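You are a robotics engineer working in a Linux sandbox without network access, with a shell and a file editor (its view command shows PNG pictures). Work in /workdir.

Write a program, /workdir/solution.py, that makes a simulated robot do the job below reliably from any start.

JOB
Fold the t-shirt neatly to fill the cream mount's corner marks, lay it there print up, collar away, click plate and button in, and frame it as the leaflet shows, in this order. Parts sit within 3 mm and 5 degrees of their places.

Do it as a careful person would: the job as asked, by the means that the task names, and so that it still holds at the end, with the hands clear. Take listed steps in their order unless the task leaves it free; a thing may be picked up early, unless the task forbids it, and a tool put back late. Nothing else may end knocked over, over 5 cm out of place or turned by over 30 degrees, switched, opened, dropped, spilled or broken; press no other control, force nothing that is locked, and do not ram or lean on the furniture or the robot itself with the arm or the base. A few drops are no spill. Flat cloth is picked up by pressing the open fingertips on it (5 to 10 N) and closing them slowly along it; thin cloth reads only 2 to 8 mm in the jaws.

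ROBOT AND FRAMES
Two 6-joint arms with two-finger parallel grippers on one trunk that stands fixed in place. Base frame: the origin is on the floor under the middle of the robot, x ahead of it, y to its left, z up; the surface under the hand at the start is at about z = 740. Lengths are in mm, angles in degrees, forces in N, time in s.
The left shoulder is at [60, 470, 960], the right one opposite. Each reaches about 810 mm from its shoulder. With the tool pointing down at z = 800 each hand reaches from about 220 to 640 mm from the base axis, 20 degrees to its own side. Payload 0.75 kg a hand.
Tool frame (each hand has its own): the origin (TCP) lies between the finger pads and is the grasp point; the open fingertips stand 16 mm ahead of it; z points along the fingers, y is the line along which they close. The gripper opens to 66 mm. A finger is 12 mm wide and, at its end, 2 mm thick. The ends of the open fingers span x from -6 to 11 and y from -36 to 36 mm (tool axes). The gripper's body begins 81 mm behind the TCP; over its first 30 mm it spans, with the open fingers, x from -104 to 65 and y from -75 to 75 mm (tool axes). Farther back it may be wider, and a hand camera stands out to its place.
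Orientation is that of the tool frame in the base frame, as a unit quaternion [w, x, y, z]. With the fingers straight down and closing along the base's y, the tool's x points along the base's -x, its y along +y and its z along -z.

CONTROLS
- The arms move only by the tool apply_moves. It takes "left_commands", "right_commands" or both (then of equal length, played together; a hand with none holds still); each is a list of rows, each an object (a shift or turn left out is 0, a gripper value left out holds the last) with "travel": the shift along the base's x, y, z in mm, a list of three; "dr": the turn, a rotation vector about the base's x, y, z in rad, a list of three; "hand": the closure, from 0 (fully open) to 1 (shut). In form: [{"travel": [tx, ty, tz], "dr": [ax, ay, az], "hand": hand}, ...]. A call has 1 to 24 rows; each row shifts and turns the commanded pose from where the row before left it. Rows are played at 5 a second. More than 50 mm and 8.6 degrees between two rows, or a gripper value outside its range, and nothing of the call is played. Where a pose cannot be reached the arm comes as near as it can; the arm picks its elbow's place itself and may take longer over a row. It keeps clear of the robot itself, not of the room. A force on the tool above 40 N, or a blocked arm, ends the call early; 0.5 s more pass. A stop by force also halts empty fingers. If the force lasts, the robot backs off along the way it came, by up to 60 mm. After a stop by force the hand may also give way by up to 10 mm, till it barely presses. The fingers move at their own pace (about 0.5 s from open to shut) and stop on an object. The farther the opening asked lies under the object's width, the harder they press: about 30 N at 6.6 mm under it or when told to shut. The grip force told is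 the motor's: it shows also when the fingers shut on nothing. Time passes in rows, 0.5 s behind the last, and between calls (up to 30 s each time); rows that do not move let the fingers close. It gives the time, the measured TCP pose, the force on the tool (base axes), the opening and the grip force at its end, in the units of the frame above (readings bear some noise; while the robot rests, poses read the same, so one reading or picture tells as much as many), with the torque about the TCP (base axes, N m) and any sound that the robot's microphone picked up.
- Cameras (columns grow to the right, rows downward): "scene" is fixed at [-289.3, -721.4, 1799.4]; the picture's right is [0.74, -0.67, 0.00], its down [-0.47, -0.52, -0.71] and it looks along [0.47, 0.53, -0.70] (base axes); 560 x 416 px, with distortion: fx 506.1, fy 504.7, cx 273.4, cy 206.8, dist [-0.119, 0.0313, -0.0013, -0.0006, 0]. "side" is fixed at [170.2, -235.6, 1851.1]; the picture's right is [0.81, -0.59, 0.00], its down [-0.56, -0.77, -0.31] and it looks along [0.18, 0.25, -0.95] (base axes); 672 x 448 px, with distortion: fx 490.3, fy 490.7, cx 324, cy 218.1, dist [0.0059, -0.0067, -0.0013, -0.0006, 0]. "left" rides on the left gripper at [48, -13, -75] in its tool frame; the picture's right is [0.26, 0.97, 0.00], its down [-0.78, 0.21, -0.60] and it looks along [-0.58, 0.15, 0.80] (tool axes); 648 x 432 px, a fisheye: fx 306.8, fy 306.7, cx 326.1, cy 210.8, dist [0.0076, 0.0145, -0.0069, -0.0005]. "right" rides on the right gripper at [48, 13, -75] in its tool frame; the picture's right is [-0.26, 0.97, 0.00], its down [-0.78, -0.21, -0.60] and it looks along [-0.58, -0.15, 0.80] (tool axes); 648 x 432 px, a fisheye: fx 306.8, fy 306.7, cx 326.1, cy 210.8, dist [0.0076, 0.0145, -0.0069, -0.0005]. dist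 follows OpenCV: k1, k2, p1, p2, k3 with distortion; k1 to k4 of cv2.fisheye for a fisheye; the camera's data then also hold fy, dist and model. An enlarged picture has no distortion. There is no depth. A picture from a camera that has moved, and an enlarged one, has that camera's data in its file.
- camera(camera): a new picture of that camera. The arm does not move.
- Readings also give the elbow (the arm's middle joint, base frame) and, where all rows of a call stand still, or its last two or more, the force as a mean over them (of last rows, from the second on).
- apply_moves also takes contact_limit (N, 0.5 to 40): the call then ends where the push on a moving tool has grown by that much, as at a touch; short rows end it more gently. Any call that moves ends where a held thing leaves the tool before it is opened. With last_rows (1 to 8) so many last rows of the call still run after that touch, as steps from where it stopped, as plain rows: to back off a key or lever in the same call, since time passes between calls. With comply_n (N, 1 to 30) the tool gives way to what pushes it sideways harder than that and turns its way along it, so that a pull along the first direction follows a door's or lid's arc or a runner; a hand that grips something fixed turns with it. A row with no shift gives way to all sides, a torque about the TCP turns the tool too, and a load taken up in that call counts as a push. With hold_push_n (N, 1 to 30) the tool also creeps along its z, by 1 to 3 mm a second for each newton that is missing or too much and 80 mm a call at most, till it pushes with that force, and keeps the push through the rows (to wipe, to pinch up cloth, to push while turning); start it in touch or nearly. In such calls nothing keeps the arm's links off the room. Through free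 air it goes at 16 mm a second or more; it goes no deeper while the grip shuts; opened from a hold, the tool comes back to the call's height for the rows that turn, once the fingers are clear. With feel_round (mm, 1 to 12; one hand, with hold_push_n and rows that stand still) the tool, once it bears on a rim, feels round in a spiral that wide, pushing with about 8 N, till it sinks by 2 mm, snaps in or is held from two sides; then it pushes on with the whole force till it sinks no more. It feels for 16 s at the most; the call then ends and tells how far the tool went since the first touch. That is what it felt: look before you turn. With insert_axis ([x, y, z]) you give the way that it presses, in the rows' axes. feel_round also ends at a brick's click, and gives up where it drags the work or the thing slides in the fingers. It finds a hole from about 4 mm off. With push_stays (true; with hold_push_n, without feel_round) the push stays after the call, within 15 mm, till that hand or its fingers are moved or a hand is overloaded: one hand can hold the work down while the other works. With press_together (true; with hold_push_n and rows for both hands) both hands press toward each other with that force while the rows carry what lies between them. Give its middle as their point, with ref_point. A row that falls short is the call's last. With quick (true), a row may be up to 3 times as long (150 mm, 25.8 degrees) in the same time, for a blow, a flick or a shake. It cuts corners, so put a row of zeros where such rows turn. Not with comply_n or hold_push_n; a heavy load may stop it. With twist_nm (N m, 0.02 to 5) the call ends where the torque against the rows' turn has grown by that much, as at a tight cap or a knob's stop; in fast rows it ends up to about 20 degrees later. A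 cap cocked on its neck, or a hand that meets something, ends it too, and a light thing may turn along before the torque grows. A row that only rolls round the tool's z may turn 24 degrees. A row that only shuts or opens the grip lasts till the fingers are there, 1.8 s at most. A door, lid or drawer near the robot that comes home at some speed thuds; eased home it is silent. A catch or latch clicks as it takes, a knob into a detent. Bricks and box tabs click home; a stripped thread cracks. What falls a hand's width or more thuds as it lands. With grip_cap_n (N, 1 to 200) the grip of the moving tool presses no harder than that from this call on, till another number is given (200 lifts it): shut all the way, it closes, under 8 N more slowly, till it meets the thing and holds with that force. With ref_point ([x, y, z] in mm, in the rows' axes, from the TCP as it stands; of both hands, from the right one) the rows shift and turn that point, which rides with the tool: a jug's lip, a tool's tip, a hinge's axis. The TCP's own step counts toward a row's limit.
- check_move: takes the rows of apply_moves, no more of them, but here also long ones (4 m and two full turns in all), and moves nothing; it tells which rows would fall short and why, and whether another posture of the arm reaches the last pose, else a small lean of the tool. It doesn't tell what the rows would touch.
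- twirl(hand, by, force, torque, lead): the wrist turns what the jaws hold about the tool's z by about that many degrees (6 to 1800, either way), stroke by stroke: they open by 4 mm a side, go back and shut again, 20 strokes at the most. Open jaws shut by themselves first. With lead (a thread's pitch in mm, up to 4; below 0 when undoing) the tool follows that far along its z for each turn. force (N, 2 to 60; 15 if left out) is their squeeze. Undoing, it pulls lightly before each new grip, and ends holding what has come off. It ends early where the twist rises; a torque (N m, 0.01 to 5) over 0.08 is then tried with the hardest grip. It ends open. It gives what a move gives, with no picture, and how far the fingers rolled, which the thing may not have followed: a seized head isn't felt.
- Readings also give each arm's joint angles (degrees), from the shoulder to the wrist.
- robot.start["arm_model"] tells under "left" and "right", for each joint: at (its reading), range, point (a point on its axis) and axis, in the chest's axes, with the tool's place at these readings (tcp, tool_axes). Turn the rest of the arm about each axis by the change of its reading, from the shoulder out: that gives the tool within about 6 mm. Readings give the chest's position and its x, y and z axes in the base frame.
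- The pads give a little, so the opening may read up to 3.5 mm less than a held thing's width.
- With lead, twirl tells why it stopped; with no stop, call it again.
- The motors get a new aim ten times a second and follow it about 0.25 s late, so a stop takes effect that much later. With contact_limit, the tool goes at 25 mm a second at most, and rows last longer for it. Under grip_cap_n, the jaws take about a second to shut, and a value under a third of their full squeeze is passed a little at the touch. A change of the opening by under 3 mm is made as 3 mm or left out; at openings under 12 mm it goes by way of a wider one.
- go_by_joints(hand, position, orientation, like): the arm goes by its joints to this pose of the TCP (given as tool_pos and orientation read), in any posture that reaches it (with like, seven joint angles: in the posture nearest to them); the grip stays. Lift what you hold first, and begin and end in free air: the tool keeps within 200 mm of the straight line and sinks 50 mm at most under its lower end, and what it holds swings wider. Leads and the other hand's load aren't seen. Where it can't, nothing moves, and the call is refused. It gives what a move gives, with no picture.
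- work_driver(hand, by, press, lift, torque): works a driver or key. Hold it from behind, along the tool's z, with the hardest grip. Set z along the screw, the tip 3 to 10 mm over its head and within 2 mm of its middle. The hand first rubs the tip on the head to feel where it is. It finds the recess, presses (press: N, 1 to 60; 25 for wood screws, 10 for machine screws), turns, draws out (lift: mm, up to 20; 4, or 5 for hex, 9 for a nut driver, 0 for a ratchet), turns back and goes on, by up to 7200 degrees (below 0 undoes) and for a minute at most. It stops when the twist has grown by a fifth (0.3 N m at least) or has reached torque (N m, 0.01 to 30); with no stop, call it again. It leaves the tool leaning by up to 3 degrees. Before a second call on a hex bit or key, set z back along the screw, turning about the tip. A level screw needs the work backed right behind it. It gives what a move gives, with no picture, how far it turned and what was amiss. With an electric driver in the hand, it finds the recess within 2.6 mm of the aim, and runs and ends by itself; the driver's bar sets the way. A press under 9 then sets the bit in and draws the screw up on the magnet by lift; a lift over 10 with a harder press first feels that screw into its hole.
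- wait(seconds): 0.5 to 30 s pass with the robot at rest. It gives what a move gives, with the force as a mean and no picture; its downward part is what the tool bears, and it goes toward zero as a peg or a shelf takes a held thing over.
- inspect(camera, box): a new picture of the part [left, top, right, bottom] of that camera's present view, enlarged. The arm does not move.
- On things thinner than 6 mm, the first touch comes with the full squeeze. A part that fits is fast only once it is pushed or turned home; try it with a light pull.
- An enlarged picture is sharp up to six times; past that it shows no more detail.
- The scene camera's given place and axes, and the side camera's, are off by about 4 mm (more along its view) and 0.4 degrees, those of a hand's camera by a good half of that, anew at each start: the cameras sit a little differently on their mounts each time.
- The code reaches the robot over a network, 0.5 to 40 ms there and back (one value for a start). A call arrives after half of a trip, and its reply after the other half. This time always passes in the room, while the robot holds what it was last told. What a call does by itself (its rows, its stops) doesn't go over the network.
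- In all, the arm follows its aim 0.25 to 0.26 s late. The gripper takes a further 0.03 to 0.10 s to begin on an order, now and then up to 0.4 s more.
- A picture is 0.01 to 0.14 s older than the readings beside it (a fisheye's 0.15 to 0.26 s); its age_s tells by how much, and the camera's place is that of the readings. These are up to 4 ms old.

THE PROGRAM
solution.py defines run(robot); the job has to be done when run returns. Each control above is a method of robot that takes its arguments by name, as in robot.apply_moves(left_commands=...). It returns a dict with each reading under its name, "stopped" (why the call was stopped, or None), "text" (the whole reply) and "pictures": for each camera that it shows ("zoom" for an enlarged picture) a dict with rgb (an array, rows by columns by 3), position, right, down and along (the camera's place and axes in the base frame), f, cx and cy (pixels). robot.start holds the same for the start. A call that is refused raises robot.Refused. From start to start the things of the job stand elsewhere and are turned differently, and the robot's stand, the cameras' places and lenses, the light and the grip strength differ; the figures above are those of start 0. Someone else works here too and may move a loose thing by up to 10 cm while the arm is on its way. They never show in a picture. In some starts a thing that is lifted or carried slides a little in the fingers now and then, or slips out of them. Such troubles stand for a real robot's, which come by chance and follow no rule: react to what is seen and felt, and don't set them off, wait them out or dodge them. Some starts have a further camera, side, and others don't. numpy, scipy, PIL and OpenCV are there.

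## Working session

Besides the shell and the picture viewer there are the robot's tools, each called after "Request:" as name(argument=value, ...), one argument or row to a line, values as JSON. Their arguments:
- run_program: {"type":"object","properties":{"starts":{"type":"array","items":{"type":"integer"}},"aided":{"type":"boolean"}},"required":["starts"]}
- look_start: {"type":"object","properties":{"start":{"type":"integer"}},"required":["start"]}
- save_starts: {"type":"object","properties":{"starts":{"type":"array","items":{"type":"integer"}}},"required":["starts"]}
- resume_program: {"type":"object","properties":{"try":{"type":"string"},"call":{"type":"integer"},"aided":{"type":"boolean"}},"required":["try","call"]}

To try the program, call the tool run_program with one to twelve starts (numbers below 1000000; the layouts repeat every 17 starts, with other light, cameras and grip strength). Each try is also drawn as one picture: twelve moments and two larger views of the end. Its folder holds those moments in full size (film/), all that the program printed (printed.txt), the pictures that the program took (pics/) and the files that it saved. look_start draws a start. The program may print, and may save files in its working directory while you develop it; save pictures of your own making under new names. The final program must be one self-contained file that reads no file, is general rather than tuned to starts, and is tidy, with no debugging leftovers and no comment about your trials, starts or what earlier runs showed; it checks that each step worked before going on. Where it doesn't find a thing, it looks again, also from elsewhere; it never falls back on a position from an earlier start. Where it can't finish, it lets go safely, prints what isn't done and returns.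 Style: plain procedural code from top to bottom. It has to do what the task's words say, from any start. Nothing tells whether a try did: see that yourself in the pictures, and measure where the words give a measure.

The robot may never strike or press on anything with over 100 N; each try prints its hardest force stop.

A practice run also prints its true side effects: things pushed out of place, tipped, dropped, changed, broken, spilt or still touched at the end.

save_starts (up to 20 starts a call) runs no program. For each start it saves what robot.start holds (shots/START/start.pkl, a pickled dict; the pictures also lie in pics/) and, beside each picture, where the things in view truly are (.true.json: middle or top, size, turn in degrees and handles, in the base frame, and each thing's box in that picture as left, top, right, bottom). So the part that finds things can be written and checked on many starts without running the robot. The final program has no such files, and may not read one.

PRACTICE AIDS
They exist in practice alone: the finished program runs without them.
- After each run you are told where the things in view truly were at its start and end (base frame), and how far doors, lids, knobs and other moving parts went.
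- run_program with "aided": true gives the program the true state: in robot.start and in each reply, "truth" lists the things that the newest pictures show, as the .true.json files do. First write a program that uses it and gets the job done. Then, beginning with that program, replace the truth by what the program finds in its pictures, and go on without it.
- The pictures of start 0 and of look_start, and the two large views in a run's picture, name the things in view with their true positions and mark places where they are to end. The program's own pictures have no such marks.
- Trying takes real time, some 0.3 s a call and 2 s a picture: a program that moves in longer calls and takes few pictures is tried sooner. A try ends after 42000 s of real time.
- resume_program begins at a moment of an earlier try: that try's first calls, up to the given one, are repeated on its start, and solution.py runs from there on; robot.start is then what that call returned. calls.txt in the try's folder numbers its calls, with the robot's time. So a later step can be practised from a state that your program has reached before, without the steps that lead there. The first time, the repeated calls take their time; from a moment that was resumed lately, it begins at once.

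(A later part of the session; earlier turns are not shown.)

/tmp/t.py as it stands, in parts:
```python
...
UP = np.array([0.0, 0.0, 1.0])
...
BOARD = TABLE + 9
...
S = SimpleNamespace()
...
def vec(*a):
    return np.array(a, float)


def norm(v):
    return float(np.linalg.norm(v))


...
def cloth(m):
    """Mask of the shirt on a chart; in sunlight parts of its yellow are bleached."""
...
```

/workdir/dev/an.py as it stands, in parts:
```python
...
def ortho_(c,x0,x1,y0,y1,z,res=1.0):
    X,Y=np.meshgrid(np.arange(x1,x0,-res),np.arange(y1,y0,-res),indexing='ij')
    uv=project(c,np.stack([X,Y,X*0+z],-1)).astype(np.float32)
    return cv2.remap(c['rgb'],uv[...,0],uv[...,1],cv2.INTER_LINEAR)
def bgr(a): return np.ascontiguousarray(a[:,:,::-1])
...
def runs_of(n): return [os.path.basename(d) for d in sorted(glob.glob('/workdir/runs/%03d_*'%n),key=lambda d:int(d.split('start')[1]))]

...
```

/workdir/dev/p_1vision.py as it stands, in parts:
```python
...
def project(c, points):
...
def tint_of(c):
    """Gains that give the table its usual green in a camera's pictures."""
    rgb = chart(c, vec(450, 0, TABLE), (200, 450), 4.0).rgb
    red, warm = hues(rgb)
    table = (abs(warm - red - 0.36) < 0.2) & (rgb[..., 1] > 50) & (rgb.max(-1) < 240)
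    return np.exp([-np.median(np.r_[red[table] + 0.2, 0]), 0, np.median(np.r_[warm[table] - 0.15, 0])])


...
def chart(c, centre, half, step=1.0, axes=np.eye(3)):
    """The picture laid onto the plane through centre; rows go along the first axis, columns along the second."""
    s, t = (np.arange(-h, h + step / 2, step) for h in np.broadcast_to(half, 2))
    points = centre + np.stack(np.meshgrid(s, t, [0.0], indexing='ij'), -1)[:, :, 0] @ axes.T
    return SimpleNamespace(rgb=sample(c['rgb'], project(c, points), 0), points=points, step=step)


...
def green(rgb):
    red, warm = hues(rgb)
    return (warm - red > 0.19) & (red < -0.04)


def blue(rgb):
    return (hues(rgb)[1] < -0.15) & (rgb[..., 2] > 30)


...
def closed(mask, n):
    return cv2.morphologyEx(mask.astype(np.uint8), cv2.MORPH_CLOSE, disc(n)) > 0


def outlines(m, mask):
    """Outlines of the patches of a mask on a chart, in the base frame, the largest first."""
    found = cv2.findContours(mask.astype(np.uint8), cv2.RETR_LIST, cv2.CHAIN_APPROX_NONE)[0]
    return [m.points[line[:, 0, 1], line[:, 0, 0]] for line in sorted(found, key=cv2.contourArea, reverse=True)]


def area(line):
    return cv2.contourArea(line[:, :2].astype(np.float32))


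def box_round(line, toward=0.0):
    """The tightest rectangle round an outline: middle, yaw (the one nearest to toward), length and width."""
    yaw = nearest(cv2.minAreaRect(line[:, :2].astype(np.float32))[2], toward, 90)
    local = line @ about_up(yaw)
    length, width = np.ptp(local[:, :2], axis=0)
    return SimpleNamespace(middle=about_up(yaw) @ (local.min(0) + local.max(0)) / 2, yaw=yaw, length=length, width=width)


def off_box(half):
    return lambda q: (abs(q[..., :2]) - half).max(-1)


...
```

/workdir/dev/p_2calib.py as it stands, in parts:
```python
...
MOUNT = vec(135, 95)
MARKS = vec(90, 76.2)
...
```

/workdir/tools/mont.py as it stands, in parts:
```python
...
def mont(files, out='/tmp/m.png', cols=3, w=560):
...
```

Request:
run_program(
  starts=[600,601,602,603,604,605,606,607,608,609,610,611],
)

```text
start 600: the program ran to its end; ended at 533 s after 387 calls; force stops 0; side effects: none; picture: runs/082_start600/film.png
truly, at the start (base frame, mm): yellow baby t-shirt middle [470.0, -33.0, 763.0], its own corners (two of the hem, then the upper outer ends) [[535.0, -68.0, 774.0], [391.0, -110.0, 752.0], [435.0, 62.0, 741.0], [553.0, -45.0, 767.0]], the middle of its top edge [545.0, -64.0, 742.0], 26% lying open; open box frame middle [450.0, 294.0, 764.0], turned 5.0 degrees; keepsake plate middle [409.0, -146.0, 747.0], turned -103.0 degrees; keepsake button middle [318.0, -327.0, 748.0], turned 86.0 degrees; peg holder middle [283.0, -303.0, 744.0], turned -90.0 degrees; leaflet middle [706.0, 1.0, 873.0], turned -92.0 degrees
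truly, at the end (base frame, mm): yellow baby t-shirt middle [454.0, -290.0, 763.0], its own corners (two of the hem, then the upper outer ends) [[531.0, -297.0, 767.0], [523.0, -321.0, 760.0], [464.0, -366.0, 762.0], [456.0, -232.0, 761.0]], the middle of its top edge [537.0, -290.0, 770.0], 24% lying open; open box frame middle [461.0, -297.0, 764.0], turned -90.0 degrees; keepsake plate middle [341.0, -298.0, 750.0], turned -90.0 degrees; keepsake button middle [579.0, -298.0, 751.0], turned -92.0 degrees
Done.

start 601: the program ran to its end; ended at 480 s after 326 calls; force stops 0; side effects: none; picture: runs/082_start601/film.png
truly, at the start (base frame, mm): yellow baby t-shirt middle [481.0, -27.0, 763.0], its own corners (two of the hem, then the upper outer ends) [[542.0, -68.0, 775.0], [392.0, -89.0, 742.0], [454.0, 67.0, 741.0], [559.0, -48.0, 767.0]], the middle of its top edge [552.0, -63.0, 742.0], 25% lying open; open box frame middle [407.0, 307.0, 764.0], turned 6.0 degrees; keepsake plate middle [336.0, -92.0, 748.0], turned -62.0 degrees; keepsake button middle [340.0, -168.0, 748.0], turned 50.0 degrees; peg holder middle [283.0, -303.0, 744.0], turned -90.0 degrees; leaflet middle [706.0, -6.0, 873.0], turned -88.0 degrees
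truly, at the end (base frame, mm): yellow baby t-shirt middle [450.0, -299.0, 762.0], its own corners (two of the hem, then the upper outer ends) [[527.0, -287.0, 764.0], [513.0, -295.0, 762.0], [464.0, -320.0, 758.0], [459.0, -277.0, 764.0]], the middle of its top edge [533.0, -300.0, 762.0], 26% lying open; open box frame middle [460.0, -296.0, 764.0], turned 90.0 degrees; keepsake plate middle [341.0, -298.0, 750.0], turned -90.0 degrees; keepsake button middle [579.0, -298.0, 751.0], turned 23.0 degrees
Done.

start 602: the program ran to its end; ended at 456 s after 298 calls; force stops 0; side effects: none; picture: runs/082_start602/film.png
truly, at the start (base frame, mm): yellow baby t-shirt middle [507.0, -26.0, 763.0], its own corners (two of the hem, then the upper outer ends) [[551.0, -85.0, 775.0], [403.0, -55.0, 742.0], [513.0, 71.0, 741.0], [574.0, -72.0, 767.0]], the middle of its top edge [562.0, -84.0, 742.0], 25% lying open; open box frame middle [484.0, 311.0, 764.0], turned -67.0 degrees; keepsake plate middle [329.0, -140.0, 748.0], turned -120.0 degrees; keepsake button middle [292.0, -430.0, 748.0], turned 155.0 degrees; peg holder middle [283.0, -302.0, 744.0], turned -90.0 degrees
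truly, at the end (base frame, mm): yellow baby t-shirt middle [453.0, -293.0, 763.0], its own corners (two of the hem, then the upper outer ends) [[540.0, -264.0, 762.0], [528.0, -300.0, 760.0], [463.0, -332.0, 758.0], [446.0, -230.0, 763.0]], the middle of its top edge [535.0, -284.0, 765.0], 26% lying open; open box frame middle [460.0, -296.0, 764.0], turned -90.0 degrees; keepsake plate middle [341.0, -297.0, 750.0], turned -90.0 degrees; keepsake button middle [579.0, -297.0, 751.0], turned -136.0 degrees
Done.

start 603: the program ran to its end; ended at 496 s after 358 calls; force stops 0; side effects: none; picture: runs/082_start603/film.png
truly, at the start (base frame, mm): yellow baby t-shirt middle [471.0, -216.0, 763.0], its own corners (two of the hem, then the upper outer ends) [[535.0, -253.0, 774.0], [386.0, -289.0, 745.0], [438.0, -122.0, 741.0], [553.0, -231.0, 767.0]], the middle of its top edge [545.0, -250.0, 742.0], 26% lying open; open box frame middle [428.0, 134.0, 764.0], turned 101.0 degrees; keepsake plate middle [401.0, -323.0, 748.0], turned 39.0 degrees; keepsake button middle [318.0, -117.0, 748.0], turned 48.0 degrees; peg holder middle [283.0, -503.0, 744.0], turned -90.0 degrees; leaflet middle [739.0, -115.0, 873.0], turned -96.0 degrees
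truly, at the end (base frame, mm): yellow baby t-shirt middle [450.0, -499.0, 763.0], its own corners (two of the hem, then the upper outer ends) [[523.0, -462.0, 761.0], [533.0, -514.0, 761.0], [453.0, -549.0, 758.0], [452.0, -481.0, 763.0]], the middle of its top edge [529.0, -487.0, 765.0], 27% lying open; open box frame middle [460.0, -498.0, 764.0], turned 90.0 degrees; keepsake plate middle [341.0, -498.0, 750.0], turned -91.0 degrees; keepsake button middle [579.0, -498.0, 751.0], turned -9.0 degrees; peg holder middle [283.0, -503.0, 744.0], turned -90.0 degrees
Done.

start 604: the program ran to its end; ended at 474 s after 323 calls; force stops 0; side effects: none; picture: runs/082_start604/film.png
truly, at the start (base frame, mm): yellow baby t-shirt middle [558.0, 34.0, 763.0], its own corners (two of the hem, then the upper outer ends) [[622.0, -2.0, 775.0], [474.0, -34.0, 742.0], [525.0, 126.0, 741.0], [638.0, 18.0, 767.0]], the middle of its top edge [632.0, 3.0, 742.0], 25% lying open; open box frame middle [482.0, 337.0, 764.0], turned 70.0 degrees; keepsake plate middle [387.0, -53.0, 748.0], turned -170.0 degrees; keepsake button middle [286.0, -380.0, 748.0], turned -54.0 degrees; peg holder middle [333.0, -252.0, 744.0], turned -90.0 degrees
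truly, at the end (base frame, mm): yellow baby t-shirt middle [500.0, -249.0, 762.0], its own corners (two of the hem, then the upper outer ends) [[570.0, -258.0, 757.0], [574.0, -273.0, 761.0], [484.0, -238.0, 772.0], [513.0, -227.0, 761.0]], the middle of its top edge [587.0, -255.0, 756.0], 25% lying open; open box frame middle [511.0, -248.0, 764.0], turned 90.0 degrees; keepsake plate middle [391.0, -247.0, 750.0], turned -91.0 degrees; keepsake button middle [629.0, -247.0, 751.0], turned 12.0 degrees
Done.

start 605: the program ran to its end; ended at 480 s after 329 calls; force stops 0; side effects: none; picture: runs/082_start605/film.png
truly, at the start (base frame, mm): yellow baby t-shirt middle [513.0, 73.0, 763.0], its own corners (two of the hem, then the upper outer ends) [[569.0, 24.0, 775.0], [417.0, 23.0, 742.0], [499.0, 169.0, 741.0], [588.0, 41.0, 767.0]], the middle of its top edge [579.0, 28.0, 742.0], 25% lying open; open box frame middle [546.0, 341.0, 764.0], turned -75.0 degrees; keepsake plate middle [371.0, -115.0, 748.0], turned 132.0 degrees; keepsake button middle [515.0, -98.0, 748.0], turned 111.0 degrees; peg holder middle [333.0, -252.0, 744.0], turned -90.0 degrees
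truly, at the end (base frame, mm): yellow baby t-shirt middle [505.0, -251.0, 763.0], its own corners (two of the hem, then the upper outer ends) [[589.0, -264.0, 758.0], [573.0, -274.0, 762.0], [498.0, -309.0, 761.0], [512.0, -254.0, 758.0]], the middle of its top edge [586.0, -247.0, 764.0], 25% lying open; open box frame middle [510.0, -246.0, 764.0], turned -90.0 degrees; keepsake plate middle [391.0, -247.0, 750.0], turned -90.0 degrees; keepsake button middle [629.0, -247.0, 751.0], turned 95.0 degrees
Done.

start 606: the program ran to its end; ended at 450 s after 311 calls; force stops 0; side effects: none; picture: runs/082_start606/film.png
truly, at the start (base frame, mm): yellow baby t-shirt middle [513.0, 73.0, 763.0], its own corners (two of the hem, then the upper outer ends) [[569.0, 24.0, 775.0], [417.0, 22.0, 742.0], [499.0, 168.0, 741.0], [588.0, 41.0, 767.0]], the middle of its top edge [579.0, 28.0, 742.0], 25% lying open; open box frame middle [545.0, 365.0, 764.0], turned 120.0 degrees; keepsake plate middle [546.0, -117.0, 748.0], turned 103.0 degrees; keepsake button middle [343.0, -137.0, 748.0], turned 35.0 degrees; peg holder middle [333.0, -253.0, 744.0], turned -90.0 degrees
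truly, at the end (base frame, mm): yellow baby t-shirt middle [504.0, -242.0, 762.0], its own corners (two of the hem, then the upper outer ends) [[590.0, -230.0, 760.0], [569.0, -251.0, 759.0], [510.0, -296.0, 760.0], [515.0, -187.0, 758.0]], the middle of its top edge [582.0, -236.0, 762.0], 24% lying open; open box frame middle [511.0, -248.0, 764.0], turned 90.0 degrees; keepsake plate middle [391.0, -248.0, 750.0], turned -90.0 degrees; keepsake button middle [629.0, -248.0, 751.0], turned 7.0 degrees
Done.

start 607: the program ran to its end; ended at 445 s after 317 calls; force stops 0; side effects: none; picture: runs/082_start607/film.png
truly, at the start (base frame, mm): yellow baby t-shirt middle [463.0, 123.0, 763.0], its own corners (two of the hem, then the upper outer ends) [[519.0, 74.0, 775.0], [367.0, 73.0, 742.0], [449.0, 219.0, 741.0], [538.0, 91.0, 767.0]], the middle of its top edge [529.0, 78.0, 742.0], 25% lying open; open box frame middle [491.0, 406.0, 764.0], turned 97.0 degrees; keepsake plate middle [543.0, -59.0, 748.0], turned 2.0 degrees; keepsake button middle [302.0, -327.0, 748.0], turned -3.0 degrees; peg holder middle [283.0, -202.0, 744.0], turned -90.0 degrees
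truly, at the end (base frame, mm): yellow baby t-shirt middle [455.0, -188.0, 762.0], its own corners (two of the hem, then the upper outer ends) [[534.0, -168.0, 759.0], [524.0, -228.0, 756.0], [460.0, -239.0, 762.0], [478.0, -139.0, 760.0]], the middle of its top edge [537.0, -195.0, 763.0], 26% lying open; open box frame middle [461.0, -196.0, 764.0], turned 90.0 degrees; keepsake plate middle [341.0, -197.0, 750.0], turned -90.0 degrees; keepsake button middle [579.0, -197.0, 751.0], turned 37.0 degrees
Done.

start 608: the program ran to its end; ended at 554 s after 389 calls; force stops 0; side effects: none; picture: runs/082_start608/film.png
truly, at the start (base frame, mm): yellow baby t-shirt middle [463.0, 23.0, 763.0], its own corners (two of the hem, then the upper outer ends) [[519.0, -26.0, 775.0], [367.0, -28.0, 742.0], [449.0, 118.0, 741.0], [538.0, -9.0, 767.0]], the middle of its top edge [529.0, -22.0, 742.0], 25% lying open; open box frame middle [461.0, 260.0, 764.0], turned -87.0 degrees; keepsake plate middle [362.0, -185.0, 748.0], turned -11.0 degrees; keepsake button middle [306.0, -74.0, 748.0], turned -168.0 degrees; peg holder middle [283.0, -303.0, 744.0], turned -90.0 degrees
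truly, at the end (base frame, mm): yellow baby t-shirt middle [444.0, -295.0, 762.0], its own corners (two of the hem, then the upper outer ends) [[524.0, -277.0, 760.0], [528.0, -289.0, 764.0], [441.0, -328.0, 759.0], [443.0, -242.0, 759.0]], the middle of its top edge [522.0, -306.0, 765.0], 27% lying open; open box frame middle [461.0, -297.0, 764.0], turned -90.0 degrees; keepsake plate middle [341.0, -298.0, 750.0], turned -90.0 degrees; keepsake button middle [579.0, -298.0, 751.0], turned 151.0 degrees
Done.

start 609: the program ran to its end; ended at 480 s after 346 calls; force stops 0; side effects: none; picture: runs/082_start609/film.png
truly, at the start (base frame, mm): yellow baby t-shirt middle [555.0, -116.0, 763.0], its own corners (two of the hem, then the upper outer ends) [[609.0, -166.0, 775.0], [458.0, -164.0, 742.0], [543.0, -19.0, 741.0], [629.0, -149.0, 767.0]], the middle of its top edge [620.0, -163.0, 742.0], 25% lying open; open box frame middle [553.0, 200.0, 764.0], turned -2.0 degrees; keepsake plate middle [393.0, -148.0, 748.0], turned 61.0 degrees; keepsake button middle [359.0, -270.0, 748.0], turned 39.0 degrees; peg holder middle [383.0, -403.0, 744.0], turned -90.0 degrees
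truly, at the end (base frame, mm): yellow baby t-shirt middle [552.0, -399.0, 764.0], its own corners (two of the hem, then the upper outer ends) [[648.0, -379.0, 760.0], [615.0, -442.0, 764.0], [547.0, -464.0, 760.0], [556.0, -387.0, 765.0]], the middle of its top edge [623.0, -396.0, 762.0], 26% lying open; open box frame middle [560.0, -396.0, 764.0], turned -90.0 degrees; keepsake plate middle [441.0, -398.0, 750.0], turned -90.0 degrees; keepsake button middle [679.0, -398.0, 751.0], turned 13.0 degrees; peg holder middle [383.0, -403.0, 744.0], turned -90.0 degrees
Done.

start 610: the program ran to its end; ended at 480 s after 337 calls; force stops 0; side effects: none; picture: runs/082_start610/film.png
truly, at the start (base frame, mm): yellow baby t-shirt middle [501.0, -27.0, 763.0], its own corners (two of the hem, then the upper outer ends) [[560.0, -72.0, 775.0], [409.0, -84.0, 742.0], [480.0, 68.0, 741.0], [579.0, -53.0, 767.0]], the middle of its top edge [571.0, -68.0, 742.0], 25% lying open; open box frame middle [515.0, 319.0, 764.0], turned -91.0 degrees; keepsake plate middle [286.0, -33.0, 748.0], turned -102.0 degrees; keepsake button middle [300.0, -129.0, 748.0], turned 156.0 degrees; peg holder middle [283.0, -303.0, 744.0], turned -90.0 degrees; leaflet middle [754.0, -68.0, 873.0], turned -79.0 degrees
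truly, at the end (base frame, mm): yellow baby t-shirt middle [450.0, -297.0, 764.0], its own corners (two of the hem, then the upper outer ends) [[520.0, -253.0, 757.0], [535.0, -302.0, 768.0], [448.0, -324.0, 758.0], [457.0, -263.0, 758.0]], the middle of its top edge [528.0, -298.0, 766.0], 24% lying open; open box frame middle [461.0, -296.0, 764.0], turned -90.0 degrees; keepsake plate middle [341.0, -298.0, 750.0], turned -90.0 degrees; keepsake button middle [579.0, -298.0, 751.0], turned 119.0 degrees
Done.

start 611: the program ran to its end; ended at 485 s after 338 calls; force stops 0; side effects: none; picture: runs/082_start611/film.png
truly, at the start (base frame, mm): yellow baby t-shirt middle [513.0, 73.0, 763.0], its own corners (two of the hem, then the upper outer ends) [[569.0, 24.0, 775.0], [417.0, 23.0, 742.0], [499.0, 169.0, 741.0], [588.0, 41.0, 767.0]], the middle of its top edge [579.0, 28.0, 742.0], 25% lying open; open box frame middle [556.0, 330.0, 764.0], turned 105.0 degrees; keepsake plate middle [515.0, -100.0, 748.0], turned 8.0 degrees; keepsake button middle [336.0, -375.0, 748.0], turned 160.0 degrees; peg holder middle [333.0, -252.0, 744.0], turned -90.0 degrees
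truly, at the end (base frame, mm): yellow baby t-shirt middle [502.0, -245.0, 762.0], its own corners (two of the hem, then the upper outer ends) [[591.0, -222.0, 760.0], [577.0, -256.0, 759.0], [498.0, -280.0, 758.0], [513.0, -202.0, 760.0]], the middle of its top edge [582.0, -248.0, 768.0], 24% lying open; open box frame middle [511.0, -247.0, 764.0], turned 90.0 degrees; keepsake plate middle [391.0, -247.0, 750.0], turned -90.0 degrees; keepsake button middle [629.0, -247.0, 751.0], turned -164.0 degrees
Done.
```

```bash
cd /workdir; md5sum solution.py; ls runs/082_start600/ runs/082_start600/film; ls runs/082_start600/pics | tail -14; cat runs/082_start600/pics/$(ls runs/082_start600/pics | grep json | tail -1) | head -c 900; echo; cat dev/p_6shirt.py | sed -n '100,176p'; cat dev/an.py | head -40
```

```text
1d82f1b7ea7ca104a26e9daafbef7707  solution.py
runs/082_start600/:
calls.txt
film
film.png
pics
printed.txt
solution.py

runs/082_start600/film:
00_0s.png
01_31s.png
02_54s.png
03_78s.png
04_107s.png
05_136s.png
06_181s.png
07_231s.png
08_286s.png
09_356s.png
10_440s.png
11_533s.png
387_zoom.json
387_zoom.png
391_zoom.json
391_zoom.png
392_zoom.json
392_zoom.png
397_zoom.json
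397_zoom.png
398_zoom.json
398_zoom.png
403_zoom.json
403_zoom.png
404_zoom.json
404_zoom.png
{"position": [727.6, 593.9, 1619.1], "right": [-0.8366, 0.5479, 0.0], "down": [0.4115, 0.6283, -0.6602], "along": [-0.3617, -0.5523, -0.7511], "f": 1152.3, "cx": 523.1, "cy": 298.9, "age_s": 0.062}
    outside = [cv2.pointPolygonTest(before, (float(x), float(y)), True) < -10 for x, y, _ in line[::3]]
    say('moved', sum(outside))
    return sum(outside) > 8


def on_shirt(shirt, s, d, z=TABLE):
    return level(shirt.origin + shirt.R @ vec(s, d, 0), z)


def side_edge(shirt, s, side):
    """How far from the middle line the shirt's edge lies on one side, this far from the hem."""
    local = (shirt.line - shirt.origin) @ shirt.R
    off = abs(local[:, 0] - s)
    return (side * local[off < off.min() + 6, 1]).max()


def fold_zone():
    return vec(S.edge + 170, S.lane, TABLE + 5)


def fit_laid(shirt, model, guesses):
    """Fits a model to the outline of the laid-out shirt, and runs its middle line through the collar.

    The line keeps a little to the left, since the right side, folded last, makes the thicker edge.
    """
    vars(shirt).update(vars(fit_shape(shirt.line, model, guesses)))
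    collar = np.mean([farthest(shirt.line, on_shirt(shirt, 345, 40 * side), shirt.R[:, 0], 28) for side in (1, -1)], 0)
    shirt.R = about_up(angle_of(collar + 4 * shirt.R[:, 1] - shirt.origin))


def find_loose():
    """The outline of the shirt in loose folds, whose hem is taken to lie along the table's near edge."""
    shirt = SimpleNamespace(line=find_shirt(fold_zone()).line, origin=vec(S.edge, S.lane, TABLE), R=np.eye(3))
    say('kite')
    return shirt


def find_laid():
    """The shirt as it lies spread out."""
    shirt = find_shirt(fold_zone())
    fit_laid(shirt, FLAT, centred(shirt.line, FLAT, range(0, 360, 30)))
    say('flat', shirt.origin, round(angle_of(shirt.R[:, 0]), 1), round(area(shirt.line)), np.percentile(shirt.misses, [50, 90, 100]), edges(shirt))
    return shirt


def follow(shirt, folded):
    """Measures the shirt anew after the sides of these hands have been folded in."""
    right, left = (FOLD if h in folded else np.inf for h in HANDS[::-1])
    shirt.line = find_shirt(fold_zone()).line
    fit_laid(shirt, np.clip(FLAT, (-np.inf, -right, 0), (np.inf, left, 0)), [(shirt.origin, shirt.R)])
    say('edges', shirt.origin, round(angle_of(shirt.R[:, 0]), 1), edges(shirt))


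def widest(shirt, side, first, last):
    """Where on a stretch of one side the edge stands out farthest: how far from the hem and from the middle line."""
    local = (shirt.line - shirt.origin) @ shirt.R
    s, d = local[(local[:, 0] > first) & (local[:, 0] < last), :2].T * vec([1], [side])
    return s[d > d.max() - 4].mean(), d.max()


def hem_corner(shirt, side):
    """How far from the hem and from the middle line the hem's corner on one side lies."""
    s, d, _ = (farthest(shirt.line, on_shirt(shirt, 0, side * 126), shirt.R @ vec(-1, side, 0), 45) - shirt.origin) @ shirt.R
    return s, side * d


def find_packet(centre, toward):
    shirt = find_shirt(centre, 170)
    packet = box_round(shirt.line, toward)
    packet.line = shirt.line
    say('packet', packet.middle - centre, 'yaw %.1f size %.0f %.0f fill %.2f' % (packet.yaw, packet.length, packet.width, area(shirt.line) / packet.length / packet.width))
    return packet


def shows_print(centre):
    """Whether the blue of the print shows near a place."""
    return any(blue(chart(view(name, centre, 130), centre, 70).rgb).sum() > 80 for name in fixed_cameras())
import sys, pickle, glob, os, json, numpy as np, cv2
sys.path[:0]=['/workdir/dev','/workdir/tools']
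np.set_printoptions(precision=1, suppress=True, linewidth=200)
from mont import mont
for f in ['/workdir/dev/base.py']+sorted(glob.glob('/workdir/dev/p_*.py')): exec(compile(open(f).read(),f,'exec'))
def shot(run,n):
    d=pickle.load(open(f'/workdir/runs/{run}/shots/{n}.pkl','rb'))
    c=d['cam']; c['rgb']=np.ascontiguousarray(cv2.imdecode(c['rgb'],1)[:,:,::-1]); c['_now']=d['now']; c['_name']=d['name']; c['_zoom']=d['zoom']; c['_truth']=d['truth']
    if 'S' in d:
        vars(S).update(d['S']); S.now=d['now']
        if 'tint' not in d['S']: S.tint=tints(run)
        if run.startswith('030'): recal(run)
        c=corrected(d['name'],c)
    return c
def ortho_(c,x0,x1,y0,y1,z,res=1.0):
    X,Y=np.meshgrid(np.arange(x1,x0,-res),np.arange(y1,y0,-res),indexing='ij')
    uv=project(c,np.stack([X,Y,X*0+z],-1)).astype(np.float32)
    return cv2.remap(c['rgb'],uv[...,0],uv[...,1],cv2.INTER_LINEAR)
def bgr(a): return np.ascontiguousarray(a[:,:,::-1])
def truth_of(s):
    th={}
    for f in glob.glob(f'/workdir/shots/{s%17}/pics/*.true.json'):
        for t in json.load(open(f))['things']: th[t['name'].split()[-1]]=t
    return th
def say(*a): print(*a)
def edges(shirt): return [[round(side_edge(shirt, s, side)) for s in (15, 100, 180, 255, 310)] for side in (1, -1)]
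def grid(im,x1,y1,res,step=50,col=(255,0,0)):
    im=im.copy()
    for x in range(int(x1//step)*step,int(x1-im.shape[0]*res),-step):
        r=int((x1-x)/res); cv2.line(im,(0,r),(8,r),col,1); cv2.putText(im,str(x),(9,r+4),0,.35,col,1)
    for y in range(int(y1//step)*step,int(y1-im.shape[1]*res),-step):
        c=int((y1-y)/res); cv2.line(im,(c,im.shape[0]-8),(c,im.shape[0]),col,1); cv2.putText(im,str(y),(c-10,im.shape[0]-11),0,.35,col,1)
    return im
def named(run,pat):
    return [int(os.path.basename(f).split('_')[1]) for f in sorted(glob.glob(f'/workdir/runs/{run}/v_*{pat}*.png'))]
def runs_of(n): return [os.path.basename(d) for d in sorted(glob.glob('/workdir/runs/%03d_*'%n),key=lambda d:int(d.split('start')[1]))]

def recal(run):
    s,S.mount=pickle.load(open(f'/workdir/runs/{run}/sight.pkl','rb')); S.arm_error={h:np.zeros(9) for h in HANDS}; S.lens_error={}; S.sent={}; S.aim={}; S.push={}; S.reading={}; S.sense={h:np.zeros(6) for h in HANDS}
    solve_errors([(n,int(p is not None),np.c_[E,np.eye(len(x),3)*(p is not None)] if n in HANDS else E,x-(0 if len(x)==6 else vec(0,0,1.2)),C) for n,p,E,x,C in s])
```

View /workdir/runs/082_start600/film.png

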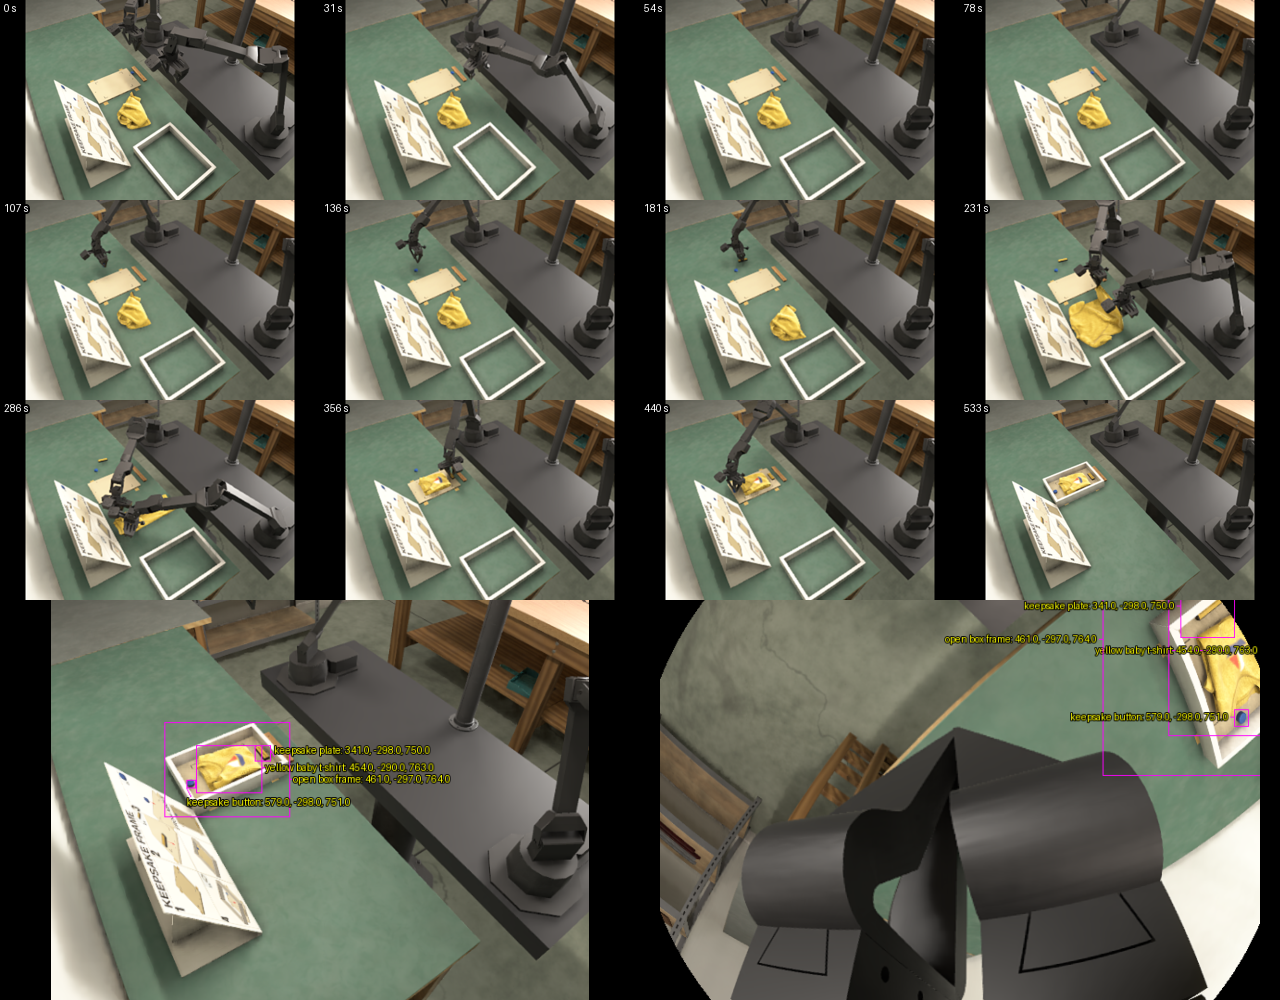

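```bash
cd /workdir; cat dev/p_1vision.py | sed -n '1,125p'; sed -n '1,60p' dev/p_6shirt.py; cat tools/pk; cat tools/mont.py
```

```text
# ---------------------------------------------------------------- cameras

def project(c, points):
    d = np.asarray(points, float) - c['position']
    x, y, z = d @ c['right'], d @ c['down'], d @ c['along']
    k = c.get('dist')
    if c.get('model') == 'fisheye':
        r = np.maximum(np.hypot(x, y), 1e-9)
        t = np.minimum(np.arctan2(r, z), 1.5)
        g = t * (1 + k[0] * t ** 2 + k[1] * t ** 4 + k[2] * t ** 6 + k[3] * t ** 8) / r
        u, v = x * g, y * g
    else:
        z = np.maximum(z, 1e-3)
        u, v = x / z, y / z
        if k is not None:
            r2 = np.minimum(u * u + v * v, 1.5)
            g = 1 + k[0] * r2 + k[1] * r2 ** 2 + k[4] * r2 ** 3
            u, v = (u * g + 2 * k[2] * u * v + k[3] * (r2 + 2 * u * u),
                    v * g + k[2] * (r2 + 2 * v * v) + 2 * k[3] * u * v)
    return np.stack([c['f'] * u + c['cx'], c.get('fy', c['f']) * v + c['cy']], -1)


def sample(image, uv, border=np.nan):
    flat = np.asarray(uv, np.float32).reshape(len(uv), -1, 2)
    values = cv2.remap(image, flat[..., 0], flat[..., 1], cv2.INTER_LINEAR, borderValue=border)
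    return values.reshape(uv.shape[:-1] + image.shape[2:])


def moved(c, x):
    R = turn(x[3:])
    return {**c, 'position': c['position'] + x[:3], **{k: R @ c[k] for k in ('right', 'down', 'along')}}


def tint_of(c):
    """Gains that give the table its usual green in a camera's pictures."""
    rgb = chart(c, vec(450, 0, TABLE), (200, 450), 4.0).rgb
    red, warm = hues(rgb)
    table = (abs(warm - red - 0.36) < 0.2) & (rgb[..., 1] > 50) & (rgb.max(-1) < 240)
    return np.exp([-np.median(np.r_[red[table] + 0.2, 0]), 0, np.median(np.r_[warm[table] - 0.15, 0])])


def corrected(name, c):
    """A picture without its colour cast and with its camera at the calibrated pose."""
    x = S.lens_error[name]
    if name in HANDS:
        p, R = read_pose(name)
        x = np.r_[R @ x[:3], R @ x[3:]] + arm_effects(name, p, R, c['position']) @ S.arm_error[name]
    if c['rgb'] is not None:
        c = {**c, 'rgb': np.where(c['rgb'] < 254, np.minimum(c['rgb'] * S.tint[name] + 0.5, 255), 255).astype(np.uint8)}
    return moved(c, x)


def picture(name):
    """A new picture. A hand's camera lags, so its arm is given time to come to rest."""
    if name in HANDS:
        note(robot.wait(seconds=0.5))
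        take_stand(name, keep_aim=True)
    return corrected(name, robot.camera(camera=name)['pictures'][name])


def enlarged(name, c, centre, half, axes=np.eye(3)):
    """An enlarged picture of a square in the plane of the first two axes, from the camera that c describes."""
    size = vec(*S.cameras[name]['size'])
    uv = project(c, centre + half * vec([1, 1, 0], [1, -1, 0], [-1, 1, 0], [-1, -1, 0]) @ axes.T)
    box = np.r_[np.clip(uv.min(0), 0, size - 40), np.clip(uv.max(0), 40, size)]
    return corrected(name, robot.inspect(camera=name, box=[int(v) for v in box])['pictures']['zoom'])


def fixed_cameras():
    """Names of the fixed cameras; first the overhead one, which looks down most steeply."""
    return sorted(set(S.cameras) - set(HANDS), key=lambda name: S.cameras[name]['along'][2])


def view(name, centre, half):
    return enlarged(name, corrected(name, S.cameras[name]), centre, half)


def chart(c, centre, half, step=1.0, axes=np.eye(3)):
    """The picture laid onto the plane through centre; rows go along the first axis, columns along the second."""
    s, t = (np.arange(-h, h + step / 2, step) for h in np.broadcast_to(half, 2))
    points = centre + np.stack(np.meshgrid(s, t, [0.0], indexing='ij'), -1)[:, :, 0] @ axes.T
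    return SimpleNamespace(rgb=sample(c['rgb'], project(c, points), 0), points=points, step=step)


def square_to(eye, centre):
    """Axes of the plane through a point that lies square to the line of sight; the third points at the eye."""
    toward = unit(eye - centre)
    across = unit(np.cross(UP, toward))
    return np.c_[np.cross(across, toward), across, toward]


def hues(rgb):
    """Logarithms of red over green and of green over blue."""
    v = np.log(cv2.blur(rgb.astype(np.float32), (3, 3)) + 2)
    return v[..., 0] - v[..., 1], v[..., 1] - v[..., 2]


def yellow(rgb):
    red, warm = hues(rgb)
    return (red > -0.07) & (warm - 0.7 * red > 0.42) & (rgb.max(-1) > 40)


def green(rgb):
    red, warm = hues(rgb)
    return (warm - red > 0.19) & (red < -0.04)


def blue(rgb):
    return (hues(rgb)[1] < -0.15) & (rgb[..., 2] > 30)


def white(rgb):
    red, warm = hues(rgb)
    return (abs(warm - red) < 0.19) & (abs(red) < 0.12) & (rgb[..., 1] > 70)


def dark(rgb):
    return ~green(rgb) & (abs(hues(rgb)[0]) < 0.25) & (rgb.max(-1) < 120)


def pale(rgb):
    red, warm = hues(rgb)
    return (red > -0.08) & (red < 0.25) & (abs(warm - 0.7 * red - 0.1) < 0.3) & (rgb[..., 1] > 0.45 * np.percentile(rgb[..., 1], 99))


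# ---------------------------------------------------------------- seeing the shirt

def cloth(m):
    """Mask of the shirt on a chart; in sunlight parts of its yellow are bleached."""
    off = m.points - S.mount
    beside_mount = (abs(off[..., :2]) > MOUNT + 20).any(-1) & (off[..., 0] < 180)
    bleached = (m.rgb[..., 0] >= 250) & (m.rgb[..., 1] >= 235) & (beside_mount | (m.rgb[..., 1] >= 245) & (m.rgb[..., 2] < 190))
    mask = opened(closed(yellow(m.rgb) | bleached, 3), 7 / m.step)
    patches = cv2.connectedComponents(mask.astype(np.uint8))[1]
    return mask & (np.bincount(patches.ravel(), opened(yellow(m.rgb), 3).ravel()) * m.step ** 2 > 700)[patches]


def pictures_of(centre, half):
    """Pictures of a place, each taken when it is asked for. If there is one fixed camera only, a hand's comes after it."""
    for name in fixed_cameras():
        yield view(name, centre, half)
    if len(fixed_cameras()) == 1:
        hand = 'left' if centre[1] > S.mount[1] + 120 else 'right'
        outward = bearing(hand, centre)
        yield look_over(hand, centre - 200 * heading(outward), outward)


def find_shirt(centre, half=240, step=1.0):
    """The shirt's outline and area. Where an arm hides it from the overhead camera, another camera fills in."""
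    for _ in range(2):
        mask, hidden = False, True
        for c in pictures_of(centre, np.max(half)):
            m = chart(c, centre, half, step)
            mask = mask | hidden & cloth(m)
            hidden = opened(~mask & ~green(m.rgb) & (m.rgb.max(-1) < 125), 25 / step)
            if not (hidden & (cv2.dilate(mask.astype(np.uint8), disc(12 / step)) > 0)).any() and mask.any():
                break
        lines = [line for line in outlines(m, closed(mask, 5 / step)) if area(line) > 8000]
        if lines:
            return SimpleNamespace(line=lines[0])
        stand_back(*HANDS)
        half = np.max(half) + 150
    raise Stuck('the shirt was not found')


def along(polygon, step=3.0):
    """Points along a closed, level polygon."""
    polygon = np.c_[polygon, np.zeros(len(polygon))]
    return np.vstack([np.linspace(a, b, int(norm(b - a) / step) + 1, endpoint=False) for a, b in zip(polygon, np.roll(polygon, -1, 0))])


def fit_shape(line, model, guesses):
    """Origin and axes at which a model's points fit an outline best, and how far they lie off it."""
    tree, fits = cKDTree(line), []
    for origin, R in guesses:
        for _ in range(30):
            misses, index = tree.query(origin + model @ R.T)
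            weights = 1 / (1 + (misses / 8) ** 2)
            a, b = np.average(model, 0, weights), np.average(line[index], 0, weights)
            H = (line[index] - b).T @ ((model - a) * weights[:, None])
            R = about_up(angle_of((H[0, 0] + H[1, 1], H[1, 0] - H[0, 1])))
            origin = b - R @ a
        fits.append(SimpleNamespace(origin=origin, R=R, misses=misses))
#!/usr/bin/env python3
# tools/pk RUN [starts]: last look at the packet on the mount, with the marks drawn
exec(open('/workdir/dev/an.py').read())
ims=[]; only=sys.argv[2].split(',') if len(sys.argv)>2 else None
for r in sys.argv[1].split(','):
  for run in runs_of(int(r)):
    s=run.split('start')[1]
    if only and s not in only: continue
    fp=before(run,'packet')
    if len(fp)<2: continue
    c=shot(run,fp[-1]); o=S.mount
    im=plan_view(c,o[0]-125,o[0]+125,o[1]-110,o[1]+110,0.6,765,s+' '+c['_name']); ims.append(im)
mont(ims,cols=4,w=ims[0].shape[1])
#!/usr/bin/env python3
import sys, cv2, numpy as np, os
def mont(files, out='/tmp/m.png', cols=3, w=560):
    ims=[]
    for f in files:
        im=cv2.imread(f) if isinstance(f,str) else f
        if im is None: continue
        im=cv2.resize(im,(w,int(im.shape[0]*w/im.shape[1])),interpolation=cv2.INTER_AREA if im.shape[1]>w else cv2.INTER_CUBIC)
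        if isinstance(f,str): cv2.putText(im,os.path.basename(f)[:-4],(4,16),0,.5,(0,0,255),1,cv2.LINE_AA)
        ims.append(im)
    h=max(i.shape[0] for i in ims)
    ims=[np.pad(i,((0,h-i.shape[0]),(0,0),(0,0))) for i in ims]
    cols=min(cols,len(ims))
    while len(ims)%cols: ims.append(ims[0]*0)
    cv2.imwrite(out,np.vstack([np.hstack(ims[i:i+cols]) for i in range(0,len(ims),cols)]))
if __name__=='__main__':
    mont(sys.argv[3:],cols=int(sys.argv[1]),w=int(sys.argv[2]))
```

```bash
cd /workdir; grep -n "^MOUNT\|^MARKS\|MARKS *[,=]" dev/p_2calib.py dev/p_1vision.py | head; cat > tools/ends <<'EOF'
#!/usr/bin/env python3
# tools/ends RUN [packet|end] [starts]: end states of tidy runs from their own pictures, marks drawn, packet measured
exec(open('/workdir/dev/an.py').read())
MT={0:(410,-247),1:(510,-248),2:(510,-348),3:(460,-198),4:(510,-448),5:(460,-298),6:(460,-298),7:(460,-298),8:(460,-498),9:(510,-248),10:(510,-248),11:(510,-248),12:(460,-198),13:(460,-298),14:(560,-398),15:(460,-298),16:(510,-248)}
def load(f):
    c=json.load(open(f)); c={k:(np.array(v) if isinstance(v,list) else v) for k,v in c.items()}
    c['rgb']=np.ascontiguousarray(cv2.imread(f[:-5]+'.png')[:,:,::-1]); return c
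what=sys.argv[2] if len(sys.argv)>2 else 'packet'; only=sys.argv[3].split(',') if len(sys.argv)>3 else None
ims=[]
for r in sys.argv[1].split(','):
  for run in runs_of(int(r)):
    s=run.split('start')[1]
    if only and s not in only: continue
    d='/workdir/runs/%s/pics/'%run
    name='side' if os.path.exists(d+'000_side.json') else 'scene'
    first=load(d+'000_%s.json'%name); tint=tint_of(first); M=S.mount=vec(*MT[int(s)%17],BOARD)
    pick=None
    for f in sorted(glob.glob(d+'*_zoom.json'),key=lambda f:-int(os.path.basename(f).split('_')[0])):
        j=json.load(open(f))
        if norm(vec(*j['position'])-first['position'])>1: continue
        hit=vec(*j['position'])+vec(*j['along'])*(BOARD-j['position'][2])/j['along'][2]
        c=load(f); uv=project(c,M+vec([150,110,0],[-150,110,0],[150,-110,0],[-150,-110,0]))
        if (uv<0).any() or (uv>c['rgb'].shape[1::-1]).any(): continue
        c['rgb']=np.where(c['rgb']<254,np.minimum(c['rgb']*tint+.5,255),255).astype(np.uint8)
        ring=chart(c,M,(175,135),2.0); off=off_box(MOUNT)(ring.points-M); g=green(ring.rgb)[(off>12)&(off<24)].mean()
        if what=='end' or g>0.66: pick=c; break
    if pick is None: print(s,'none'); continue
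    res=0.62 if what=='packet' else 0.75
    hx,hy=(142,104) if what=='packet' else (175,130)
    # the picture's own offset, from the mount's edges
    shift=vec(0,0,0)
    if what=='packet':
        m=chart(pick,M,(165,125),0.5); g=green(m.rgb); P=m.points-M
        def edge(axis,sign):
            band=(abs(P[...,1-axis])>(35,45)[axis])&(abs(P[...,1-axis])<(70,100)[axis]); t=sign*P[...,axis]
            ts=np.arange(MOUNT[axis]-14,MOUNT[axis]+16,.5); prof=np.array([g[band&(abs(t-x)<.3)].mean() for x in ts])
            return sign*ts[np.argmax(prof>0.45*prof.max())]
        shift=vec((edge(0,1)+edge(0,-1))/2,(edge(1,1)+edge(1,-1))/2,0); S.mount=M+shift
        c0=M+shift+9*UP; m=chart(pick,c0,(108,125),0.7)
        line=[l for l in outlines(m,closed(cloth(m),7)) if area(l)>8000][0]; b=box_round(line,0)
        out=off_box(MARKS)(line-c0).max()
        print(s,'size %.0f x %.0f'%(b.length,b.width),'off',(b.middle-c0)[:2],'yaw %.1f'%b.yaw,'fill %.2f'%(area(line)/b.length/b.width),'beyond marks %.0f'%out,'blue',int(blue(chart(pick,c0,70).rgb).sum()))
    o=M+shift
    im=bgr(ortho_(pick,o[0]-hx,o[0]+hx,o[1]-hy,o[1]+hy,BOARD+12,res))
    if what=='packet': cv2.rectangle(im,(int((hy-MARKS[1])/res),int((hx-MARKS[0])/res)),(int((hy+MARKS[1])/res),int((hx+MARKS[0])/res)),(0,0,255),1)
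    cv2.putText(im,s,(4,16),0,.55,(255,0,0),2,cv2.LINE_AA); ims.append(im)
mont(ims,cols=4,w=ims[0].shape[1])
EOF
chmod +x tools/ends; tools/ends 82
```

```text
dev/p_2calib.py:5:MOUNT = vec(135, 95)
dev/p_2calib.py:6:MARKS = vec(90, 76.2)
dev/p_2calib.py:30:                                       (MARKS, np.linspace(4, 13, 4), True)):
600 size 172 x 149 off [-0.7  0.1] yaw -0.3 fill 0.87 beyond marks -1 blue 461
601 size 172 x 163 off [-1.3  0.3] yaw 0.5 fill 0.88 beyond marks 6 blue 446
602 size 168 x 163 off [1.7 2.8] yaw 0.7 fill 0.89 beyond marks 9 blue 336
603 size 170 x 154 off [ 4.4 -4.6] yaw 0.0 fill 0.90 beyond marks 5 blue 377
604 size 172 x 149 off [-0.4 -4.4] yaw -0.9 fill 0.90 beyond marks 3 blue 441Traceback (most recent call last):
  File "/workdir/tools/ends", line 40, in <module>
    line=[l for l in outlines(m,closed(cloth(m),7)) if area(l)>8000][0]; b=box_round(line,0)
         ~~~~~~~~~~~~~~~~~~~~~~~~~~~~~~~~~~~~~~~~~~~~~~~~~~~~~~~~~~~^^^
IndexError: list index out of range
```

View /tmp/m.png

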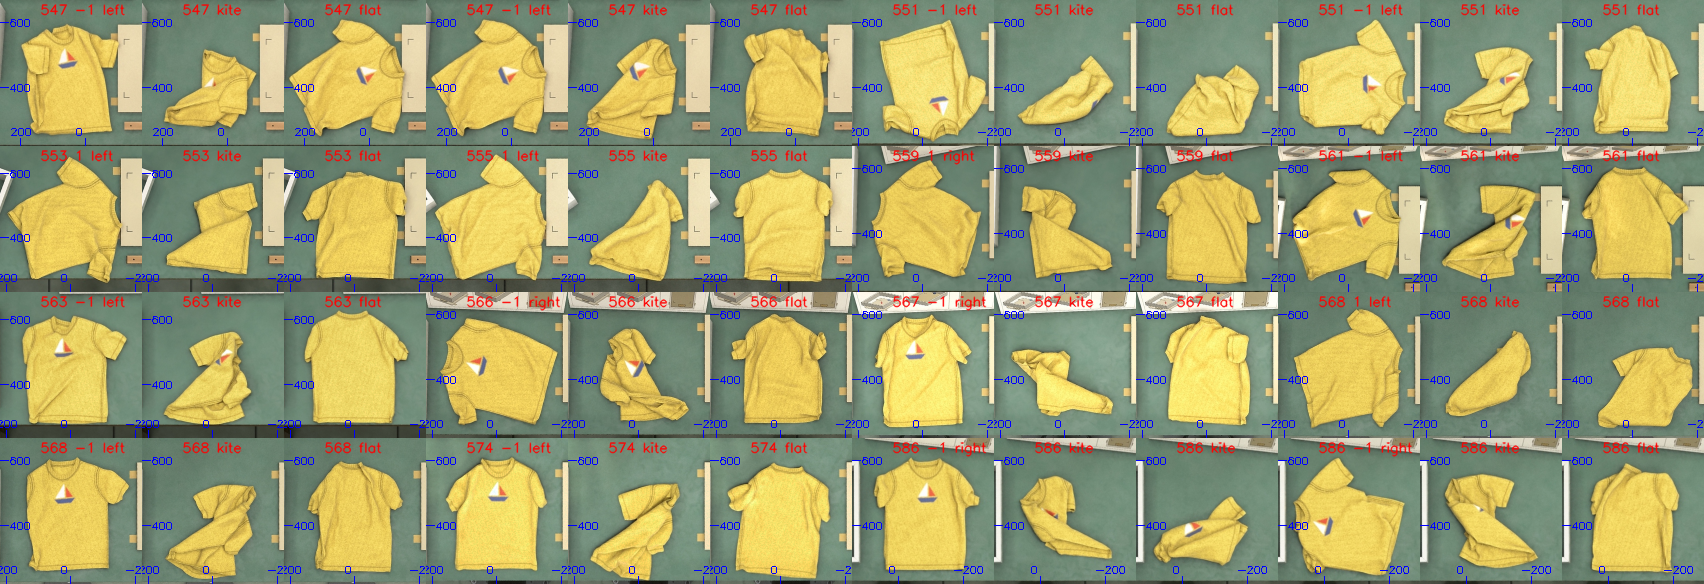

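```bash
cd /workdir; python3 - <<'EOF'
s=open('tools/ends').read()
s=s.replace("g=green(ring.rgb)[(off>12)&(off<24)].mean()","seen=ring.rgb.max(-1)>0; g=green(ring.rgb)[(off>8)&(off<16)&seen].mean()")
s=s.replace("if what=='end' or g>0.66: pick=c; break","if what=='end' or g>0.5: pick=c; break")
s=s.replace("uv=project(c,M+vec([150,110,0],[-150,110,0],[150,-110,0],[-150,-110,0]))","uv=project(c,M+vec([140,100,0],[-140,100,0],[140,-100,0],[-140,-100,0]))")
s=s.replace("""        line=[l for l in outlines(m,closed(cloth(m),7)) if area(l)>8000][0]; b=box_round(line,0)""","""        lines=[l for l in outlines(m,closed(cloth(m),7)) if area(l)>8000]
        if not lines: print(s,'no packet in',f); ims.append(bgr(ortho_(pick,M[0]-hx,M[0]+hx,M[1]-hy,M[1]+hy,BOARD+12,res))); continue
        line=lines[0]; b=box_round(line,0)""")
s=s.replace("print(s,'size","print(s,os.path.basename(f)[:3],'size")
open('tools/ends','w').write(s)
EOF
rm /tmp/m.png; tools/ends 82
```

```text
600 366 size 172 x 149 off [-0.7  0.1] yaw -0.3 fill 0.87 beyond marks -1 blue 461
601 307 size 172 x 163 off [-1.3  0.3] yaw 0.5 fill 0.88 beyond marks 6 blue 446
602 302 size 168 x 146 off [ 7.5 -5.6] yaw 0.0 fill 0.93 beyond marks 3 blue 328
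603 363 size 170 x 154 off [ 4.4 -4.6] yaw 0.0 fill 0.90 beyond marks 5 blue 377
604 301 size 172 x 149 off [-0.4 -4.4] yaw -0.9 fill 0.90 beyond marks 3 blue 441
605 338 size 173 x 150 off [ 7.4 -8. ] yaw -2.5 fill 0.88 beyond marks 8 blue 411
606 303 size 171 x 93 off [ 48.7 -27.2] yaw 43.6 fill 0.53 beyond marks -4 blue 0
607 297 size 171 x 170 off [0.7 0.8] yaw 0.5 fill 0.85 beyond marks 10 blue 418
608 401 size 169 x 119 off [ -2.3 -31.2] yaw 0.0 fill 0.91 beyond marks 14 blue 416
609 356 size 176 x 161 off [ 5.9 -6.7] yaw -0.8 fill 0.90 beyond marks 12 blue 368
610 343 size 169 x 149 off [ 1.2 -2.1] yaw 0.0 fill 0.89 beyond marks 0 blue 428
611 311 size 173 x 148 off [-2.3  0.9] yaw 1.2 fill 0.90 beyond marks 0 blue 418
```

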